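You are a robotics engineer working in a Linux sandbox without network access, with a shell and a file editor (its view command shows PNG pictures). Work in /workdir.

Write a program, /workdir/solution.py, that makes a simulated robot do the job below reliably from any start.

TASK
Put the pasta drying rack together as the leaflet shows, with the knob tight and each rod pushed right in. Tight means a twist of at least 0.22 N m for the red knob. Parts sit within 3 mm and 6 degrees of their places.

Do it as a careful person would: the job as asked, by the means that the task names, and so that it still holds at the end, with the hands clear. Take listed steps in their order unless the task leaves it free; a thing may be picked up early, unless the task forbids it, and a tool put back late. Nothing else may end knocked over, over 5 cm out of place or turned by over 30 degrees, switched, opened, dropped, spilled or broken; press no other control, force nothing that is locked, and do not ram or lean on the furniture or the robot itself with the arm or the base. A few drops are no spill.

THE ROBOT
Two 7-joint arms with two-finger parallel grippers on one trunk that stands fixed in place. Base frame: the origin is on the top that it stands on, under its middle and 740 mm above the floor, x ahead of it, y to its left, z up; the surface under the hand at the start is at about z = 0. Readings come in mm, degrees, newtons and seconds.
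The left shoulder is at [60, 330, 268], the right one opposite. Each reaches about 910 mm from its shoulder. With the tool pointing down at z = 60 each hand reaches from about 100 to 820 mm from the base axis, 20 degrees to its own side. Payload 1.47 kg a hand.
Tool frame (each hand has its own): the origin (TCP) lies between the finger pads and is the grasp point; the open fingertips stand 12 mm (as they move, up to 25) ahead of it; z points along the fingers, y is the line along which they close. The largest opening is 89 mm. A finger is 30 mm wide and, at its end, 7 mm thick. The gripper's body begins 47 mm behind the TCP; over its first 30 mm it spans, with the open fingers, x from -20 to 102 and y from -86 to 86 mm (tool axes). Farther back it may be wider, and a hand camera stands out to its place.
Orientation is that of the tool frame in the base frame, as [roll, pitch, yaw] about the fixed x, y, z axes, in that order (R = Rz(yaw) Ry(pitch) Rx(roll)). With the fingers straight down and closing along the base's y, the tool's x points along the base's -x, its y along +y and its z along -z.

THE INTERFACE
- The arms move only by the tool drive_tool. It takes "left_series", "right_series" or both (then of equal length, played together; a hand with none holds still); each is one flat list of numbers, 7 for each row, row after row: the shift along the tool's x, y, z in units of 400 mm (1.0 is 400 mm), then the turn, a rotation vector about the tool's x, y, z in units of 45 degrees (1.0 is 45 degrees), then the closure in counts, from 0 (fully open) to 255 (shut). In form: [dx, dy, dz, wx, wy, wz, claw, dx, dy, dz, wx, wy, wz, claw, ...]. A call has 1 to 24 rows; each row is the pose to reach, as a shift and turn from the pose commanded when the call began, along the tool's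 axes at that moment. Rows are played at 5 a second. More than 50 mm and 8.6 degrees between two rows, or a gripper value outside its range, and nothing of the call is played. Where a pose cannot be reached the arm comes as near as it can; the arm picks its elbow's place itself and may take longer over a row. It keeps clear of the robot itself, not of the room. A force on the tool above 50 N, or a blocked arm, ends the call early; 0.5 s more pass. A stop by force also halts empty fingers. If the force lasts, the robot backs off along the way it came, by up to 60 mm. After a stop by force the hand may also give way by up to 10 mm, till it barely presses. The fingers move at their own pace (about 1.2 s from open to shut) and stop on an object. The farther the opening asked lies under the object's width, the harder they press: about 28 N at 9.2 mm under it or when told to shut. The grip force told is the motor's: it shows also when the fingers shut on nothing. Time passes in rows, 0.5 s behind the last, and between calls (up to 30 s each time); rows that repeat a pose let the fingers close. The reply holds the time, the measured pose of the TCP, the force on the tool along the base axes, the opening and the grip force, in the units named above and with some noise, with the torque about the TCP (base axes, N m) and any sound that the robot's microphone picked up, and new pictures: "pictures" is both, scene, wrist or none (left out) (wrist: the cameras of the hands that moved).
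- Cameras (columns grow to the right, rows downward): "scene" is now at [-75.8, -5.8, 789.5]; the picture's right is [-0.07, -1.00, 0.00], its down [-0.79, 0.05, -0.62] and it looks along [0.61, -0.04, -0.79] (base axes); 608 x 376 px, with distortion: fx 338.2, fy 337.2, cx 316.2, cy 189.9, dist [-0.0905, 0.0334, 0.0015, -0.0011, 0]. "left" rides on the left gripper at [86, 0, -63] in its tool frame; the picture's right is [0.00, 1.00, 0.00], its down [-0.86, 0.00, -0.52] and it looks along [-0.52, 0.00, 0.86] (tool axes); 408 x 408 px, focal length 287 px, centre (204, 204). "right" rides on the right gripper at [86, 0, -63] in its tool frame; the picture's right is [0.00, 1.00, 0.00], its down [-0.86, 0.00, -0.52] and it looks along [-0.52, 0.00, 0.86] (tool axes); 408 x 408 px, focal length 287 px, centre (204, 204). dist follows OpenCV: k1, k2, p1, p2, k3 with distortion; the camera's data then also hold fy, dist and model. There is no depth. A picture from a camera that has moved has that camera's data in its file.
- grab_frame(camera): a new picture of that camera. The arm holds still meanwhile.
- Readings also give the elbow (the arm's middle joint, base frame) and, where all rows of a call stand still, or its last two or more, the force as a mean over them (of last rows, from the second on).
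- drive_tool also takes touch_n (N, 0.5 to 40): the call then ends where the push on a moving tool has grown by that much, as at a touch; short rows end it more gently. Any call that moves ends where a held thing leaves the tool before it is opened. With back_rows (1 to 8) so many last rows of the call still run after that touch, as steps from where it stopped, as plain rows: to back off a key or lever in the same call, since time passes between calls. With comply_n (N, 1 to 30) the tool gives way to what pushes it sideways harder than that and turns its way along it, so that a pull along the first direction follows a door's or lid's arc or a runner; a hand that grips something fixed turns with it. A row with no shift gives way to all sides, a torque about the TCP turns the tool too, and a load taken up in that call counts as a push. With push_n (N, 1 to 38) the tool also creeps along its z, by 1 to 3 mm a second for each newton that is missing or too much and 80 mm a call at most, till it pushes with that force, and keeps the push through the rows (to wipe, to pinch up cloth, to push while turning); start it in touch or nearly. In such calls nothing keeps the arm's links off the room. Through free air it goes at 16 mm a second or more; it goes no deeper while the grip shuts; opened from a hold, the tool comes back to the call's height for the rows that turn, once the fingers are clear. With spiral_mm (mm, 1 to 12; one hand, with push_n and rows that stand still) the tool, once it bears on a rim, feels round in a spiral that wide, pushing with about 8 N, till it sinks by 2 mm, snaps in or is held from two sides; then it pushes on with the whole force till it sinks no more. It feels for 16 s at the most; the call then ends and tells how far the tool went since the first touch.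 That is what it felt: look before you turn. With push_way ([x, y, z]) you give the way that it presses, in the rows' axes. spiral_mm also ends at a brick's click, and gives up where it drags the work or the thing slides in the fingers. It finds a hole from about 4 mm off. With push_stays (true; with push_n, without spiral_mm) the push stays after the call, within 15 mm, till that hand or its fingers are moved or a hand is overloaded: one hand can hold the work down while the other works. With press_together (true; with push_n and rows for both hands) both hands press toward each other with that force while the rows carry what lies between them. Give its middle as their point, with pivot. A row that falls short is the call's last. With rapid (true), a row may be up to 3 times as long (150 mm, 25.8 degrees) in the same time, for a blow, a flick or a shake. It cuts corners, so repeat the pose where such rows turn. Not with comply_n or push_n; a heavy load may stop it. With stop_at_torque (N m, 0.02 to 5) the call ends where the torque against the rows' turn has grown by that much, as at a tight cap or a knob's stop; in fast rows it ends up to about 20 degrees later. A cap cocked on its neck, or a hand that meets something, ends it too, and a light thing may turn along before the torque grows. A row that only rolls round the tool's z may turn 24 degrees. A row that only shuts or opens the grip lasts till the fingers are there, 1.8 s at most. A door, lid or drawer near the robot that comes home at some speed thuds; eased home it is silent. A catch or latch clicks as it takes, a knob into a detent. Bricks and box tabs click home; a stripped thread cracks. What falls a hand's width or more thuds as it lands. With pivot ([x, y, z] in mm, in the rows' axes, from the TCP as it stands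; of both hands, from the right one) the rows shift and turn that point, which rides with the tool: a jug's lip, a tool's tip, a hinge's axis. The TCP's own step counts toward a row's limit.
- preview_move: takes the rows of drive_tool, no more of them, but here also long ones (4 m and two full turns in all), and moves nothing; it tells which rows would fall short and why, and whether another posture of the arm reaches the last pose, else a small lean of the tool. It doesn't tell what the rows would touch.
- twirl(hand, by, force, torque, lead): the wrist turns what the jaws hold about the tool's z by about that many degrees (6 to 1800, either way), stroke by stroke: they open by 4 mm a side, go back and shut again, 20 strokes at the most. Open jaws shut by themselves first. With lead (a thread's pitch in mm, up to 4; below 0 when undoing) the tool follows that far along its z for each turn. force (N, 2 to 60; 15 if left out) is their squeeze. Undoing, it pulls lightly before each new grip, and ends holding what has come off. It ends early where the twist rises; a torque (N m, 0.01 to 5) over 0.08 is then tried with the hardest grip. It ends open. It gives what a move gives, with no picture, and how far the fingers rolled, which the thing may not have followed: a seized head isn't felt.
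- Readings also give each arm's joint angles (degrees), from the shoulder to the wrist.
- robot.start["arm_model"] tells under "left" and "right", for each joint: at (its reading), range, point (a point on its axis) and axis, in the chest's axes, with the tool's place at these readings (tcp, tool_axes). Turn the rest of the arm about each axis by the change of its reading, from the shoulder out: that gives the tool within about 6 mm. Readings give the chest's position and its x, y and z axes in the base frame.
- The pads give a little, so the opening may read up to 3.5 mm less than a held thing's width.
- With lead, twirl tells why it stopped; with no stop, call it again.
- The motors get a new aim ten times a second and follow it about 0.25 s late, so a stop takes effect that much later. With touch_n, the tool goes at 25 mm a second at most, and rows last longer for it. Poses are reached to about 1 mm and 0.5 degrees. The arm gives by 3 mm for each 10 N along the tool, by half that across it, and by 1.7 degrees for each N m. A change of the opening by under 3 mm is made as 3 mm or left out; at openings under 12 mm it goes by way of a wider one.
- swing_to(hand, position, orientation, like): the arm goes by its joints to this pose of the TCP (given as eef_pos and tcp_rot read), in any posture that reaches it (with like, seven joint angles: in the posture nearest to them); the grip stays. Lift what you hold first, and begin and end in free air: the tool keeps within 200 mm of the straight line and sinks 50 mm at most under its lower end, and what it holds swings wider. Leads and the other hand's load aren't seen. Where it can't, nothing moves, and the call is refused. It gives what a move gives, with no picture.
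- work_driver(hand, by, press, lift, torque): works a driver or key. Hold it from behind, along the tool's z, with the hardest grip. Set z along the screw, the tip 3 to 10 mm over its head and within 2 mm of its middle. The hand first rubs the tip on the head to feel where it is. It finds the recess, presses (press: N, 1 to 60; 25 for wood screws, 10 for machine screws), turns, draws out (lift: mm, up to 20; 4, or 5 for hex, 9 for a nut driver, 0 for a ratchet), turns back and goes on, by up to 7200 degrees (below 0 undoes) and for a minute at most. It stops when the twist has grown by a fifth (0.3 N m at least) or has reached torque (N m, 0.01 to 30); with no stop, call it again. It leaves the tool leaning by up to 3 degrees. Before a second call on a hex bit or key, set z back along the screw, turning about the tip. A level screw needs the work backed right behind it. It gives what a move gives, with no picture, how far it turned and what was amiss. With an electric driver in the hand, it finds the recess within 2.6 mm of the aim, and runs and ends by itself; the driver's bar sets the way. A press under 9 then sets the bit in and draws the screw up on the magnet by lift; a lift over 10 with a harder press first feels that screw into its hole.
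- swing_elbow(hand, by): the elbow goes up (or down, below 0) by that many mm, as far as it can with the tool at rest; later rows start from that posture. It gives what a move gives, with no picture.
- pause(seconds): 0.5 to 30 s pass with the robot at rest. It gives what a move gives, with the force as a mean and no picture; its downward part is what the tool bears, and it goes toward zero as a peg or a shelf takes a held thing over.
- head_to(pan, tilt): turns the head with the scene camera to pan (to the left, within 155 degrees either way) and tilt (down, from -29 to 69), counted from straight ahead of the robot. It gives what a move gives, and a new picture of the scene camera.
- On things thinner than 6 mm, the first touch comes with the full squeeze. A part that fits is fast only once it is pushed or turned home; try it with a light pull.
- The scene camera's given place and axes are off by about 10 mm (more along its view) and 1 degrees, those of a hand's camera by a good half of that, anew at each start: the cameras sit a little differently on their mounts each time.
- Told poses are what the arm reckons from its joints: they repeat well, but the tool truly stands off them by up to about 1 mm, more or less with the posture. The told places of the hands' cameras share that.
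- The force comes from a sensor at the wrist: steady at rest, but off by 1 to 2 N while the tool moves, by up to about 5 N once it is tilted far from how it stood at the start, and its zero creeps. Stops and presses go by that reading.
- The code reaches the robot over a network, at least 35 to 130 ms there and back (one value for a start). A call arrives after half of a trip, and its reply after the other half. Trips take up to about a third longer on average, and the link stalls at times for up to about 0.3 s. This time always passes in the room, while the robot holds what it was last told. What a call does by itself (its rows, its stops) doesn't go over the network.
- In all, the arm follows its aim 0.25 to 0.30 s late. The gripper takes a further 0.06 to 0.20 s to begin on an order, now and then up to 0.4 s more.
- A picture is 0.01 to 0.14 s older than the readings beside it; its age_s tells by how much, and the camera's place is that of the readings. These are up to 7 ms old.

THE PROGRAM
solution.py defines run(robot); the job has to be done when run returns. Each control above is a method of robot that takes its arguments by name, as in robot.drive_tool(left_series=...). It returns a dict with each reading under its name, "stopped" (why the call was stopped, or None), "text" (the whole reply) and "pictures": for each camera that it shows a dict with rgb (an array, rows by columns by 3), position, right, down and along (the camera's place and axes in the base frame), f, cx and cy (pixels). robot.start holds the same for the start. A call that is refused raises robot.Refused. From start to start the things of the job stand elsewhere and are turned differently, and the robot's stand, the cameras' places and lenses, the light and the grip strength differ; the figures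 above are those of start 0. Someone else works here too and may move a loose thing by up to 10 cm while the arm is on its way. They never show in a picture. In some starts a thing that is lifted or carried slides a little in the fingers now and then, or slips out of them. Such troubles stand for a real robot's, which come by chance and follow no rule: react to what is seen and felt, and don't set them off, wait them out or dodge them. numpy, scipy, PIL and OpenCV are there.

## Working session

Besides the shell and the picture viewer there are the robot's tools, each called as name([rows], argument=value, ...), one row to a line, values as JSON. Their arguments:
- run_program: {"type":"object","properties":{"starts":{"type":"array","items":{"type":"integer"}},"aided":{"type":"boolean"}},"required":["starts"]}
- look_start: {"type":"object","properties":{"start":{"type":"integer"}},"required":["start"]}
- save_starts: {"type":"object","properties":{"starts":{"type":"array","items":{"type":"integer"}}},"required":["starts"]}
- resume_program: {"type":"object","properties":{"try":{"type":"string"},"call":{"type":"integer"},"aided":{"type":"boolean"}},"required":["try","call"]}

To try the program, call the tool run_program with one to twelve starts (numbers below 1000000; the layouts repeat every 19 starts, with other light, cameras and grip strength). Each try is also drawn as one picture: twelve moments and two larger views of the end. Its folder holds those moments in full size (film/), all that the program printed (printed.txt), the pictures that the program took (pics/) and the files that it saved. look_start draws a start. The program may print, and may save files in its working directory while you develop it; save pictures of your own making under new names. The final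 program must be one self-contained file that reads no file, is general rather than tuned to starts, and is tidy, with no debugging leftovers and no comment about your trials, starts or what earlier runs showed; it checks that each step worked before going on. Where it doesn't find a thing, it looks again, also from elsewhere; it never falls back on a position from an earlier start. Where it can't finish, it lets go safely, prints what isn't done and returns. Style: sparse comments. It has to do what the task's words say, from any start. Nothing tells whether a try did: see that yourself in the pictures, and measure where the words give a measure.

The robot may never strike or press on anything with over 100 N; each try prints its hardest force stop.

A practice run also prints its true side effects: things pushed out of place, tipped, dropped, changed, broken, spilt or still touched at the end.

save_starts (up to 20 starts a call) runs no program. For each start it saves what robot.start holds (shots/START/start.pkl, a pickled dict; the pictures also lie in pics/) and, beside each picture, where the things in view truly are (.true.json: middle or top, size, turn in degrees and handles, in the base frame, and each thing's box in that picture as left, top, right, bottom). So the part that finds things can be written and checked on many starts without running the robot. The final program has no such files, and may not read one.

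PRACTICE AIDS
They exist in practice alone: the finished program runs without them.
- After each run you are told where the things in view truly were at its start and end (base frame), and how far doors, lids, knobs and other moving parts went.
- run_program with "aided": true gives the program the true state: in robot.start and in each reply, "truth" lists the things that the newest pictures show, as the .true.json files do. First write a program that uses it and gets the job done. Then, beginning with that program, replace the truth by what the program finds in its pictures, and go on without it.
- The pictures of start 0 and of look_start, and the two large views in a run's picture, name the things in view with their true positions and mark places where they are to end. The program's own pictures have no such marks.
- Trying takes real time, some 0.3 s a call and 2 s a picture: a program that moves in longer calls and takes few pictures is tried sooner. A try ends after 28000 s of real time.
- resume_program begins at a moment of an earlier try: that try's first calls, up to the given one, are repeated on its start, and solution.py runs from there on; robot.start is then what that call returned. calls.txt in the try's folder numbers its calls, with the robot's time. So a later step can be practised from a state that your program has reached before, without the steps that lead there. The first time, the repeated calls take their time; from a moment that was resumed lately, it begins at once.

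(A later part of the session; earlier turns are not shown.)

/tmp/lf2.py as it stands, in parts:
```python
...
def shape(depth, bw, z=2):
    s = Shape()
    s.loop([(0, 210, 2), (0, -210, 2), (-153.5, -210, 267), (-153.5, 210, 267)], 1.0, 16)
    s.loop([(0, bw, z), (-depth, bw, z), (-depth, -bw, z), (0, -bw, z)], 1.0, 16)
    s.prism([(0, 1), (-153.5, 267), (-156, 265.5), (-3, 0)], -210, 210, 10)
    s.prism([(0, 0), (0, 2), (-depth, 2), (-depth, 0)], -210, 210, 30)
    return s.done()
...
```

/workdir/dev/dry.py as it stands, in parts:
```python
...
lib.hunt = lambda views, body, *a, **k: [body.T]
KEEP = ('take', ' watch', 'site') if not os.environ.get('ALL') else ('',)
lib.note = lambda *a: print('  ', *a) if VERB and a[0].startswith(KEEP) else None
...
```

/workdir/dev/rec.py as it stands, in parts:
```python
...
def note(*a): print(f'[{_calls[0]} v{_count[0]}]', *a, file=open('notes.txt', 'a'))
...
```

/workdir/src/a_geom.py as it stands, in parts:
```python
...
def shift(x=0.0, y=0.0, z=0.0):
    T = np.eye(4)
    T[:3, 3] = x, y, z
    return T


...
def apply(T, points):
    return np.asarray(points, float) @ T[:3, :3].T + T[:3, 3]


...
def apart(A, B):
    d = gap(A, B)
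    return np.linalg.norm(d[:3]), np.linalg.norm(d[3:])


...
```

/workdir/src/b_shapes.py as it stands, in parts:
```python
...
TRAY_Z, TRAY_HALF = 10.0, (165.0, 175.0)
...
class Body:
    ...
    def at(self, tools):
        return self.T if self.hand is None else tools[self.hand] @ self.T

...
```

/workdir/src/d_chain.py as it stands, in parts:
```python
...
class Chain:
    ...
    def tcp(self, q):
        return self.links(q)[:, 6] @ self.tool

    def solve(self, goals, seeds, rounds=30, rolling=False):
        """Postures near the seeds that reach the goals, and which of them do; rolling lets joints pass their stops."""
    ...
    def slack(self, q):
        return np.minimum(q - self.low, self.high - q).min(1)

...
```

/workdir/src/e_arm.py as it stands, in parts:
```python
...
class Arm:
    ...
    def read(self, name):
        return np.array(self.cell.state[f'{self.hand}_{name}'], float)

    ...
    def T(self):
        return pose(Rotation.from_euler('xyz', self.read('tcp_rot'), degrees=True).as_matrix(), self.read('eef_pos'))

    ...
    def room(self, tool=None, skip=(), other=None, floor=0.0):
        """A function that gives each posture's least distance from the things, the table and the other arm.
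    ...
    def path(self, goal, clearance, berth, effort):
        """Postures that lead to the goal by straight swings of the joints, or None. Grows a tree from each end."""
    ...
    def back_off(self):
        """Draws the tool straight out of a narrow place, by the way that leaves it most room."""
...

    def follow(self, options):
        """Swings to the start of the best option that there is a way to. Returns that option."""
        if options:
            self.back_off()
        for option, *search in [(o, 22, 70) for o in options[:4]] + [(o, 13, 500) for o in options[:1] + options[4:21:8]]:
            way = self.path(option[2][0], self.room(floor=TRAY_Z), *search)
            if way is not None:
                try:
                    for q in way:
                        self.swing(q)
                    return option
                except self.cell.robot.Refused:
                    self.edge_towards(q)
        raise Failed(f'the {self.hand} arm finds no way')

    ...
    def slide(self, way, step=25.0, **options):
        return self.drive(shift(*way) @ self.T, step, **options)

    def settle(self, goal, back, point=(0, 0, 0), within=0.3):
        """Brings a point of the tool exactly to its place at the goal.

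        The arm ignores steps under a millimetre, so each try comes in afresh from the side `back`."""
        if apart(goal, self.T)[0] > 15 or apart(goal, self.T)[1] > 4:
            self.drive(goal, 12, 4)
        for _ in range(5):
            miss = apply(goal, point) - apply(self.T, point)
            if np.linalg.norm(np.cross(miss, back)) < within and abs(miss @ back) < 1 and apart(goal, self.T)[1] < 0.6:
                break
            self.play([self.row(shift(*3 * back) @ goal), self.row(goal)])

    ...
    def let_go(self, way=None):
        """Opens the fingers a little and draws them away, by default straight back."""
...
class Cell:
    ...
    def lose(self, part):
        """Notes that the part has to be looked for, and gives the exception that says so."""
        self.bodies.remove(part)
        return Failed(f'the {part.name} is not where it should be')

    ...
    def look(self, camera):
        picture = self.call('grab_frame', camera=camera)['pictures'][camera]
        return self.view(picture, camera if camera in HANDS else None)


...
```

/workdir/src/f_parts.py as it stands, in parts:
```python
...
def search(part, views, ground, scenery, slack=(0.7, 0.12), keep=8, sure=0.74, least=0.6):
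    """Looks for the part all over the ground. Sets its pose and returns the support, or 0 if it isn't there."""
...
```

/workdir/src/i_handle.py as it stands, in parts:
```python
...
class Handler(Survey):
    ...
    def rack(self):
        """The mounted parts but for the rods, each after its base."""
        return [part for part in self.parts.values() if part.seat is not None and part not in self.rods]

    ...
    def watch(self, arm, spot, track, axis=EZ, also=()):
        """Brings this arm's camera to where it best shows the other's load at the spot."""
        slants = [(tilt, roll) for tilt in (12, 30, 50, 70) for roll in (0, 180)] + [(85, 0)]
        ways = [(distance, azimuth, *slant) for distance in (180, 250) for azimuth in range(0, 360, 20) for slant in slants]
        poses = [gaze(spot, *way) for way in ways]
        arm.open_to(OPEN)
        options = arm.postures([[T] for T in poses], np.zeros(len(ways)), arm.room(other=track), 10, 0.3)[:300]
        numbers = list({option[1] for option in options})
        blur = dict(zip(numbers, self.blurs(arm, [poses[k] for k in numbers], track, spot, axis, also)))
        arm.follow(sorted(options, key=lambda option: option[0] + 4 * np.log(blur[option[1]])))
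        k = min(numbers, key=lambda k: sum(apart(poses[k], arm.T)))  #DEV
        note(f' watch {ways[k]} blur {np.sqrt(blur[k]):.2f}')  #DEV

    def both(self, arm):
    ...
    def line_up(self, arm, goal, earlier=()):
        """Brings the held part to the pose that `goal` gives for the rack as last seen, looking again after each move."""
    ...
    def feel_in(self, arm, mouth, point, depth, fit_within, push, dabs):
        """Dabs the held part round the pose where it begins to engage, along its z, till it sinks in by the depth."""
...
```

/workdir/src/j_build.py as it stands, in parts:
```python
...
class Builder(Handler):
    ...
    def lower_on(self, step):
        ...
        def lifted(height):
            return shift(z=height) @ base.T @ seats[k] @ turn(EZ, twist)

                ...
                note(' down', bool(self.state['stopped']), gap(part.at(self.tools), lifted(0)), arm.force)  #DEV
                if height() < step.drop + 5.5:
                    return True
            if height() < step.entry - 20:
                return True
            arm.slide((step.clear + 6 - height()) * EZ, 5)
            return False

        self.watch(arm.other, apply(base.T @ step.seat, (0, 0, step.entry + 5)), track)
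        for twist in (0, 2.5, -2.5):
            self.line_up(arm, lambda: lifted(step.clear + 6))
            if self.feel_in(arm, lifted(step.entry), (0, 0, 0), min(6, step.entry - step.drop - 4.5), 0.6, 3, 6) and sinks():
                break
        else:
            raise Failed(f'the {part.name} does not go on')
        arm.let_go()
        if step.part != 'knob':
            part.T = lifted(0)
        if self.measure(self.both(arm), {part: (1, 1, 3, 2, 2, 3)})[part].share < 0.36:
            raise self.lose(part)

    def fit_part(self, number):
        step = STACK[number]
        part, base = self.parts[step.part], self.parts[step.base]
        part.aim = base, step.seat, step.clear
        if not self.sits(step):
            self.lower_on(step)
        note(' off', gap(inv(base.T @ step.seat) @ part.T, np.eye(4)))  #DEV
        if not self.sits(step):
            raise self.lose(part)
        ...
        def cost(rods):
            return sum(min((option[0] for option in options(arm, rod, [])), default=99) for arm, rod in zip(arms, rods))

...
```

```bash
cd /workdir/runs; python3 - <<'E'
import glob,re,numpy as np
np.set_printoptions(precision=0,suppress=True)
out=[]
for d in sorted(glob.glob('03[5-7]_*')):
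    t=open(d+'/notes.txt').read()
    for m in re.finditer(r'DROPPING (.*?) from \[(.*?)\]',t):
        p=np.array(m[2].split(),float); rest=t[m.end():]; nxt=rest.find('DROPPING'); rest=rest[:nxt] if nxt>0 else rest
        f=re.search(rf'find {m[1]} at \[.*?\] (0\.[1-9]\d) \[(.*?)\] \[(.*?)\]',rest)
        q=np.array(f[2].split(),float) if f else None
        out.append((m[1][:6] if 'rod' not in m[1] else 'rod',p[2],d[-2:],None if q is None else np.hypot(*(q-p)[:2]),None if q is None else f[3],'on rack' if 'on the rack' in rest[:3000] and q is None else ''))
for o in sorted(out,key=lambda o:o[:2]): print(o[0],int(o[1]),o[2],o[3] and int(o[3]),o[4] and ' '.join(o[4].split()),o[5])
E
```

```text
arched 18 39 None None on rack
collar 255 44 None None 
collar 255 40 None None on rack
dark h 255 42 None None on rack
dark h 274 45 None None on rack
knob 271 44 None None 
notche 12 44 None None 
pale h 47 38 14 -0. -0.16 0.99 
pale h 50 40 10 0. 0. 1. 
post 63 41 44 0.8 -0.6 -0.08 
post 74 40 2 0. 1. -0. 
post 113 38 4 -0.01 1. -0. 
post 114 39 3 0. 1. -0.01 
rod 67 44 1 -0.02 1. -0.01 
rod 174 39 258 -0.07 1. -0.05 
rod 175 43 162 0.58 0.81 0.02 
rod 175 43 176 -0.52 0.83 -0.17 
rod 175 45 227 1. -0.01 -0.03 
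rod 176 40 171 0.65 0.76 0.02 
rod 210 46 36 0.64 0.77 -0.01 
rod 218 43 81 0.95 0.32 0. 
rod 227 42 39 1. 0.02 -0.01 
rod 228 46 3 0.08 1. 0.01 
rod 228 44 3 -0.02 0.99 -0.1 
rod 228 39 25 -0.02 1. -0.01 
rod 229 38 6 -0.99 0.15 0.01 
rod 241 42 44 0.68 0.73 -0. 
rod 266 44 176 1. -0.01 -0. 
rod 300 43 152 0.02 1. -0. 
rod 307 45 131 1. 0.01 0.05 
rod 307 43 4 -0.07 1. -0. 
rod 427 46 433 -0.03 1. 0. 
```

```bash
cd /workdir/dev; cat > carry.py <<'E'
"""laden swings: height, length, speed"""
import re, glob, sys, numpy as np
np.set_printoptions(precision=0, suppress=True, linewidth=200)
R = []
for d in sorted(sum((glob.glob(f'/workdir/runs/{p}') for p in sys.argv[1:]), [])):
    t = open(d + '/log.txt').read(); notes = open(d + '/notes.txt').read()
    blocks = {int(b.split()[0]): b for b in re.split(r'\n(?=\d+ [a-z_]+ \{)', t)}
    for m in re.finditer(r'\[(\d+) v\d+\] take (.*?): (\w+) cost.*?\n.*?\n(?:.*grazed.*\n)?\[(\d+) v\d+\]  width', notes):
        h, n = m[3], int(m[4]); pos = lambda b: np.array(eval(re.search(h + r'_eef_pos: (\[.*\])', b)[1]))
        P = [pos(blocks[n - 1])]; dt = []; tl = float(re.search(r'\nt: ([\d.]+)', blocks[n - 1])[1])
        for k in range(n + 1, n + 30):
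            b = blocks[k]
            if 'grab_frame' in b[:20]: break
            tt = float(re.search(r'\nt: ([\d.]+)', b)[1])
            if h + '_eef_pos' in b and np.linalg.norm(pos(b) - P[-1]) > 3: P.append(pos(b)); dt.append(tt - tl)
            tl = tt
        P = np.array(P); R.append((m[2][:3], d[-2:], P, dt))
for kind in dict.fromkeys(r[0] for r in R):
    S = [r for r in R if r[0] == kind]
    L = [np.linalg.norm(np.diff(r[2], axis=0), axis=1).sum() for r in S]
    print(kind, len(S), 'zmax', np.percentile([r[2][:, 2].max() for r in S], (10, 50, 90, 100)), 'length', np.percentile(L, (10, 50, 90, 100)), 'xmax', np.percentile([r[2][1:, 0].max() for r in S if len(r[2]) > 1], (10, 50, 90, 100)), 'moves', np.percentile([len(r[3]) for r in S], (50, 90)), 'time', np.percentile([sum(r[3]) for r in S], (10, 50, 90)))
if 1:
    for r in [r for r in R if r[0] == 'rod'][:16]: print(r[1], *r[2], np.array(r[3]) * 10)
E
python3 carry.py '043_*' | cut -c1-200
```

```text
not 10 zmax [72. 73. 73. 74.] length [ 28.  56.  91. 109.] xmax [443. 452. 509. 511.] moves [1. 1.] time [2. 2. 3.]
arc 10 zmax [153. 157. 158. 160.] length [334. 343. 408. 425.] xmax [448. 452. 521. 583.] moves [2. 2.] time [4. 5. 7.]
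pos 10 zmax [284. 287. 350. 425.] length [411. 447. 560. 572.] xmax [483. 487. 557. 608.] moves [4. 4.] time [6. 8. 9.]
pal 11 zmax [359. 364. 441. 441.] length [545. 626. 657. 660.] xmax [477. 553. 638. 855.] moves [2. 2.] time [4. 4. 5.]
col 11 zmax [336. 368. 418. 421.] length [353. 455. 557. 613.] xmax [476. 484. 656. 682.] moves [2. 4.] time [3. 4. 8.]
dar 10 zmax [360. 439. 441. 442.] length [467. 544. 550. 559.] xmax [474. 479. 571. 726.] moves [2. 2.] time [4. 5. 6.]
was 10 zmax [329. 330. 338. 395.] length [470. 505. 557. 582.] xmax [621. 638. 652. 764.] moves [2. 3.] time [3. 4. 6.]
kno 10 zmax [325. 343. 345. 348.] length [381. 425. 456. 486.] xmax [619. 658. 671. 746.] moves [2. 3.] time [3. 4. 6.]
rod 73 zmax [188. 245. 404. 688.] length [ 190.  495.  859. 1430.] xmax [380. 517. 647. 742.] moves [3. 5.] time [ 5.  8. 16.]
57 [649. 343.  83.] [369. 154. 191.] [50.]
57 [610. 337.  87.] [610. 337. 127.] [609. 103. 112.] [658. 236. 107.] [604. -59. 266.] [604. -59. 187.] [48. 34. 23. 34.  9.]
57 [571. 314.  84.] [492. 275. 322.] [297.  10. 230.] [356. -71. 190.] [79. 24. 14.]
57 [533. 316.  83.] [587. 155. 191.] [58.]
57 [495. 318.  84.] [478. 195. 244.] [48.]
57 [457. 320.  84.] [357. 322. 123.] [459. 320. 268.] [311. -49. 483.] [ 366. -106.  256.] [ 299. -168.  288.] [ 463. -125.  236.] [67. 14. 41. 34. 11. 29.]
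57 [419. 321.  83.] [419. 321. 243.] [317.  46. 322.] [316.  46. 242.] [44. 23. 10.]
57 [381. 323.  84.] [381. 323. 124.] [381. 323. 284.] [496. 274. 188.] [607. 116. 243.] [641.  47. 245.] [13. 17. 15. 16. 11.]
58 [661. 296.  83.] [372. 158. 311.] [303.   4. 228.] [363. -76. 188.] [55. 48. 15.]
58 [624. 295.  84.] [578. 162. 188.] [62.]
58 [586. 293.  84.] [585. 294. 244.] [640. 103. 164.] [600. -65. 189.] [19. 22. 24.]
58 [547. 292.  84.] [364. 154. 190.] [78.]
58 [507. 324.  84.] [249. 118. 282.] [316.  44. 242.] [83. 14.]
58 [471. 290.  84.] [471. 290. 245.] [636.  46. 242.] [17. 24.]
58 [433. 288.  85.] [472. 290. 246.] [ 462. -121.  396.] [ 462. -121.  236.] [24. 33. 14.]
58 [395. 286.  84.] [476. 200. 245.] [46.]
```

```bash
cd /workdir/dev; python3 - <<'E'
p='/workdir/src/e_arm.py'; s=open(p).read()
s=s.replace('''    def follow(self, options):
        """Swings to the start of the best option that there is a way to. Returns that option."""
        if options:
            self.back_off()
''','''    def detour(self, goal):
        """A toll for the length and the height of the way to the goal."""
        way = self.path(goal, self.room(floor=TRAY_Z), 22, 70)
        if way is None:
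            return 12
        places = self.chain.tcp(np.concatenate([np.linspace(a, b, 8) for a, b in zip([self.q, *way], way)]))[:, :3, 3]
        return np.linalg.norm(np.diff(places, axis=0), axis=1) @ places[1:, 2] / 60000

    def follow(self, options):
        """Swings to the start of the best option that there is a way to. Returns that option."""
        if options:
            self.back_off()
        if self.load:
            options = sorted(options[:5], key=lambda option: option[0] + self.detour(option[2][0])) + options[5:]
''')
s=s.replace('''    def settle(self, goal, back''','''    def slide_clear(self, ways):
        """Slides the tool by the first of the ways that is clear, or else as far as one of them is."""
        clearance = self.room(floor=TRAY_Z)
        need, q, steps = min(clearance(self.q[None])[0] - 1.5, 14), np.tile(self.q, (len(ways), 1)), np.zeros(len(ways))
        for k in range(25):
            q, good = self.chain.solve(np.array([shift(*way * (k + 1) / 25) @ self.T for way in ways]), q)
            steps += (steps == k) & good & (self.chain.slack(q) > 10) & (clearance(q) > need)
        self.slide(ways[steps.argmax()] * steps.max() / 25)

    def settle(self, goal, back''')
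open(p,'w').write(s)

p='/workdir/src/i_handle.py'; s=open(p).read()
s=s.replace('''            arm.let_go()
            raise self.lose(part)
        return arm

''','''            arm.let_go()
            raise self.lose(part)
        if self.rack:
            self.carry_in(arm)
        return arm

    def carry_in(self, arm):
        """Carries the load to the rack's side before it is raised, which keeps it from the table's edge."""
        part, axes = arm.load, self.leaflet.T[:3, :3]
        x, y, _ = (apply(part.at(self.tools), part.shape.middle) - self.rack[0].T[:3, 3]) @ axes
        arm.slide_clear([axes @ (-max(x, 0), np.sign(y) * (130 + part.shape.radius) - y, rise) for rise in (15, 40, 70)])
        note(' carried to', arm.T[:3, 3])  #DEV

''')
s=s.replace('''        """Brings this arm's camera to where it best shows the other's load at the spot."""''','''        """Brings this arm's camera to where it best shows the other's load at the spot. Returns the blur left."""''')
s=s.replace('''        arm.follow(sorted(options, key=lambda option: option[0] + 4 * np.log(blur[option[1]])))
        k = min(numbers, key=lambda k: sum(apart(poses[k], arm.T)))  #DEV
        note(f' watch {ways[k]} blur {np.sqrt(blur[k]):.2f}')  #DEV
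''','''        k = arm.follow(sorted(options, key=lambda option: option[0] + 4 * np.log(blur[option[1]])))[1]
        note(f' watch {ways[k]} blur {np.sqrt(blur[k]):.2f}')  #DEV
        return np.sqrt(blur[k])
''')
open(p,'w').write(s)

p='/workdir/src/j_build.py'; s=open(p).read()
old=s[s.index("        self.watch(arm.other, apply(base.T @ step.seat"):s.index("            if self.feel_in(arm, lifted(step.entry)")]
new='''        mouth, aide, earlier = apply(base.T @ step.seat, (0, 0, step.entry + 5)), arm.other, []
        blur = self.watch(aide, mouth, track)
        for twist in (0, 2.5, -2.5):
            if twist or blur > 0.35:
                earlier = [self.look(aide.hand)]
                self.watch(aide, mouth, track, also=[aide.T])
            self.line_up(arm, lambda: lifted(step.clear + 6), earlier)
'''
s=s.replace(old,new); open(p,'w').write(s)
E
sed -i "s/KEEP = ('take', ' watch', 'site')/KEEP = ('take', ' watch', 'site', ' carried')/" dry.py
export OMP_NUM_THREADS=1; (V=1 timeout 570 python3 dry.py 6 > /tmp/d1.txt 2>&1 &  V=1 timeout 570 python3 dry.py 13 > /tmp/d2.txt 2>&1; wait); grep -v "^==" /tmp/d1.txt | cut -c1-70 | paste - - - | sed 's/  */ /g' | cut -c1-200;  grep -v "^==" /tmp/d2.txt | cut -c1-70 | paste - - - | sed 's/  */ /g'| cut -c1-200
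```

```text
 site [476.21 36.15] 45.0 0.18585809093447025	 take notched foot: left cost 3.3 w44 tilt 0 seen 0.80 [0. 0. 0. 0. 	 take arched foot: right cost 4.1 w44 tilt 0 seen 0.80 [0. 0. 0. 0. 
 carried to [ 388.64 -250.4 92.63]	 watch (250, 300, 70, 0) blur 0.27	 take post: right cost 2.2 w15.2 tilt 35 seen 0.80 [0. 0. 0. 0. 0. 0
 carried to [ 462.96 -160.66 101.26]	 watch (180, 260, 30, 180) blur 0.66	 watch (250, 340, 50, 0) blur 0.19
 take pale hub: right cost 3.5 w34 tilt 0 seen 0.80 [0. 0. 0. 0. 0. 	 carried to [ 475.42 -134.38 171.31]	 watch (180, 240, 85, 0) blur 0.25
 take collar: right cost 3.9 w34 tilt 1 seen 0.80 [0. 0. 0. 0. 0. 0.	 carried to [ 551.45 -101.58 85.18]	 watch (250, 340, 70, 0) blur 0.24
 take dark hub: right cost 2.9 w34 tilt 1 seen 0.80 [0. 0. 0. 0. 0. 	 carried to [ 475.84 -134.41 116.45]	 watch (180, 220, 85, 0) blur 0.25
 take washer: right cost 4.0 w34 tilt 0 seen 0.80 [0. 0. 0. 0. 0. 0.	 carried to [ 475.69 -110.86 94.38]	 watch (250, 0, 70, 0) blur 0.23
 take knob: right cost 3.1 w34 tilt 1 seen 0.80 [0. 0. 0. 0. 0. 0.]	 carried to [ 475.47 -113.3 99.55]	 watch (180, 280, 85, 0) blur 0.20
 take rod 1: left cost 1.5 w10 tilt 0 seen 0.80 [0. 0. 0. 0. 0. 0.]	 carried to [476.36 257.28 98.05]	 watch (180, 140, 85, 0) blur 0.26
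 take rod 2: left cost 3.4 w10 tilt 0 seen 0.80 [0. 0. 0. 0. 0. 0.]	 carried to [476.38 257.29 98.28]	 watch (180, 120, 85, 0) blur 0.25
 take rod 3: left cost 1.5 w10 tilt 0 seen 0.80 [0. 0. 0. 0. 0. 0.]	 carried to [477.09 225.36 98.53]	 watch (250, 140, 85, 0) blur 0.30
 take rod 4: left cost 3.2 w10 tilt 20 seen 0.80 [0. 0. 0. 0. 0. 0.]	 carried to [476.56 249.39 102.06]	 watch (180, 80, 85, 0) blur 0.23
 take rod 5: left cost 1.4 w10 tilt 0 seen 0.80 [0. 0. 0. 0. 0. 0.]	 carried to [477.11 225.33 98.49]	 watch (180, 140, 85, 0) blur 0.29
 take rod 6: left cost 4.8 w10 tilt 0 seen 0.80 [0. 0. 0. 0. 0. 0.]	 carried to [441.44 257.39 98.38]	 watch (180, 80, 30, 0) blur 0.19
 take rod 7: left cost 2.0 w10 tilt 0 seen 0.80 [0. 0. 0. 0. 0. 0.]	 carried to [404.25 225.5 153.4 ]	 watch (180, 100, 12, 180) blur 0.25
 take rod 8: left cost 1.7 w10 tilt 0 seen 0.80 [0. 0. 0. 0. 0. 0.]	 carried to [366.3 277.64 88.76]	 watch (180, 100, 85, 0) blur 0.25
6 left 0 calls 406 swing 7491 cpu 112 rss 136 site [476.18 36.18] 45		
 site [503.69 -9.63] 0.0 0.8961415994335586	 take notched foot: right cost 3.2 w44 tilt 0 seen 0.80 [0. 0. 0. 0.	 take arched foot: right cost 3.4 w44 tilt 0 seen 0.80 [0. 0. 0. 0. 
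 carried to [ 526.69 -248.88 92.91]	 watch (250, 220, 70, 0) blur 0.32	 take post: right cost 2.0 w15.2 tilt 35 seen 0.80 [0. 0. 0. 0. 0. 0
 carried to [ 580.68 -201.74 101.63]	 watch (250, 260, 12, 180) blur 0.50	 watch (180, 220, 70, 0) blur 0.31
 take pale hub: right cost 9.8 w34 tilt 40 seen 0.80 [0. 0. 0. 0. 0.	 carried to [ 836.32 -283.27 113.47]	 watch (180, 260, 85, 0) blur 0.96
 watch (180, 340, 85, 0) blur 0.17	 take collar: left cost 3.9 w34 tilt 23 seen 0.80 [0. 0. 0. 0. 0. 0.	 carried to [621.62 -87.47 82.9 ]
 watch (180, 0, 70, 180) blur 0.20	 take dark hub: right cost 4.5 w34 tilt 25 seen 0.80 [0. 0. 0. 0. 0.	 carried to [ 610.82 -139.87 120.83]
 watch (180, 260, 85, 0) blur 0.42	 watch (250, 340, 70, 0) blur 0.17	 take washer: right cost 7.5 w34 tilt 30 seen 0.80 [0. 0. 0. 0. 0. 0
 carried to [ 593.89 -124.08 98.61]	 watch (180, 240, 85, 0) blur 0.27	 take knob: right cost 5.4 w34 tilt 25 seen 0.80 [0. 0. 0. 0. 0. 0.]
 carried to [ 596.52 -124.83 104.57]	 watch (180, 260, 85, 0) blur 0.27	 take rod 1: left cost 1.5 w10 tilt 0 seen 0.80 [0. 0. 0. 0. 0. 0.]
 carried to [384.1 137.03 98.58]	 watch (250, 120, 70, 0) blur 0.26	 take rod 8: right cost 3.4 w10 tilt 0 seen 0.80 [0. 0. 0. 0. 0. 0.]
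 carried to [224.09 4.45 98.75]	 watch (250, 240, 70, 0) blur 0.28	 take rod 2: left cost 2.3 w10 tilt 0 seen 0.80 [0. 0. 0. 0. 0. 0.]
 carried to [384.04 137.07 99. ]	 watch (180, 80, 85, 0) blur 0.25	 take rod 3: left cost 1.7 w10 tilt 0 seen 0.80 [0. 0. 0. 0. 0. 0.]
 carried to [369.79 125.26 98.96]	 watch (180, 100, 85, 0) blur 0.25	 take rod 4: left cost 3.8 w10 tilt 0 seen 0.80 [0. 0. 0. 0. 0. 0.]
 carried to [340.61 101.11 98.87]	 watch (180, 140, 12, 180) blur 0.21	 take rod 5: left cost 1.5 w10 tilt 0 seen 0.80 [0. 0. 0. 0. 0. 0.]
 carried to [311.41 77.04 154.04]	 watch (250, 60, 12, 180) blur 0.26	 take rod 7: right cost 3.7 w10 tilt 0 seen 0.80 [0. 0. 0. 0. 0. 0.]
 carried to [253.06 28.55 153.67]	 watch (180, 240, 30, 180) blur 0.24	 take rod 6: left cost 1.9 w10 tilt 0 seen 0.80 [0. 0. 0. 0. 0. 0.]
 carried to [257.04 83.43 83.91]	 watch (180, 120, 70, 0) blur 0.26	13 left 0 calls 407 swing 8922 cpu 124 rss 140 site [503.65 -9.64] 90
```

```bash
cd /workdir; ls; ls bak | tail -8; wc -l src/*.py; ls runs | tail -12
```

```text
bak
dev
pics
runs
shots
solution.py
src
start0
ctx11a
ctx11b
ctx5a
ctx6a
ctx7a
ctx8a
ctx9a
src_282340
    86 src/a_geom.py
   292 src/b_shapes.py
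   365 src/c_vision.py
    86 src/d_chain.py
   387 src/e_arm.py
   111 src/f_parts.py
    81 src/g_grasp.py
   196 src/h_survey.py
   301 src/i_handle.py
   391 src/j_build.py
    10 src/z_run.py
  2306 total
041_start51
042_start51
043_start57
043_start58
043_start59
043_start60
043_start61
043_start62
043_start63
043_start64
043_start65
043_start70
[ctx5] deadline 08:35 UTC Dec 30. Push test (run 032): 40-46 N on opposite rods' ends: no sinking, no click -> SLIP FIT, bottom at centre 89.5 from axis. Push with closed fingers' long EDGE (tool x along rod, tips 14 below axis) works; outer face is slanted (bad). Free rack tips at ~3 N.
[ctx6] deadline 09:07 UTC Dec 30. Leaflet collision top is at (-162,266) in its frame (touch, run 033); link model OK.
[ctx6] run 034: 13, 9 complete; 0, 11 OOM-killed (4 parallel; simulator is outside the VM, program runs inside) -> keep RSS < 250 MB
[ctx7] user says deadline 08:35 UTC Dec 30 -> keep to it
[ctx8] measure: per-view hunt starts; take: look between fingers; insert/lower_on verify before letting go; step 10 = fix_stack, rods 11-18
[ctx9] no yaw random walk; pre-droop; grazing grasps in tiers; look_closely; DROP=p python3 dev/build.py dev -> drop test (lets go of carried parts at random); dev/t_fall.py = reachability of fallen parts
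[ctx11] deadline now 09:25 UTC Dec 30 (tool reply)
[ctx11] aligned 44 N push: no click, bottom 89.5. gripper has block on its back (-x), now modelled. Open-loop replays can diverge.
```

```bash
cd /workdir; rm -rf bak/ctx12a; cp -r src bak/ctx12a; ls bak/ctx11b | head -20; diff -r bak/ctx11b src | head -150
```

```text
a_geom.py
b_shapes.py
c_vision.py
d_chain.py
e_arm.py
f_parts.py
g_grasp.py
h_survey.py
i_handle.py
j_build.py
z_run.py
diff -r bak/ctx11b/e_arm.py src/e_arm.py
218a219,226
>     def detour(self, goal):
>         """A toll for the length and the height of the way to the goal."""
>         way = self.path(goal, self.room(floor=TRAY_Z), 22, 70)
>         if way is None:
>             return 12
>         places = self.chain.tcp(np.concatenate([np.linspace(a, b, 8) for a, b in zip([self.q, *way], way)]))[:, :3, 3]
>         return np.linalg.norm(np.diff(places, axis=0), axis=1) @ places[1:, 2] / 60000
> 
222a231,232
>         if self.load:
>             options = sorted(options[:5], key=lambda option: option[0] + self.detour(option[2][0])) + options[5:]
270a281,289
> 
>     def slide_clear(self, ways):
>         """Slides the tool by the first of the ways that is clear, or else as far as one of them is."""
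>         clearance = self.room(floor=TRAY_Z)
>         need, q, steps = min(clearance(self.q[None])[0] - 1.5, 14), np.tile(self.q, (len(ways), 1)), np.zeros(len(ways))
>         for k in range(25):
>             q, good = self.chain.solve(np.array([shift(*way * (k + 1) / 25) @ self.T for way in ways]), q)
>             steps += (steps == k) & good & (self.chain.slack(q) > 10) & (clearance(q) > need)
>         self.slide(ways[steps.argmax()] * steps.max() / 25)
diff -r bak/ctx11b/i_handle.py src/i_handle.py
81a82,83
>         if self.rack:
>             self.carry_in(arm)
83a86,92
>     def carry_in(self, arm):
>         """Carries the load to the rack's side before it is raised, which keeps it from the table's edge."""
>         part, axes = arm.load, self.leaflet.T[:3, :3]
>         x, y, _ = (apply(part.at(self.tools), part.shape.middle) - self.rack[0].T[:3, 3]) @ axes
>         arm.slide_clear([axes @ (-max(x, 0), np.sign(y) * (130 + part.shape.radius) - y, rise) for rise in (15, 40, 70)])
>         note(' carried to', arm.T[:3, 3])  #DEV
> 
134c143
<         """Brings this arm's camera to where it best shows the other's load at the spot."""
---
>         """Brings this arm's camera to where it best shows the other's load at the spot. Returns the blur left."""
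142,143c151
<         arm.follow(sorted(options, key=lambda option: option[0] + 4 * np.log(blur[option[1]])))
<         k = min(numbers, key=lambda k: sum(apart(poses[k], arm.T)))  #DEV
---
>         k = arm.follow(sorted(options, key=lambda option: option[0] + 4 * np.log(blur[option[1]])))[1]
144a153
>         return np.sqrt(blur[k])
diff -r bak/ctx11b/j_build.py src/j_build.py
101c101,102
<         self.watch(arm.other, apply(base.T @ step.seat, (0, 0, step.entry + 5)), track)
---
>         mouth, aide, earlier = apply(base.T @ step.seat, (0, 0, step.entry + 5)), arm.other, []
>         blur = self.watch(aide, mouth, track)
103c104,107
<             self.line_up(arm, lambda: lifted(step.clear + 6))
---
>             if twist or blur > 0.35:
>                 earlier = [self.look(aide.hand)]
>                 self.watch(aide, mouth, track, also=[aide.T])
>             self.line_up(arm, lambda: lifted(step.clear + 6), earlier)
```

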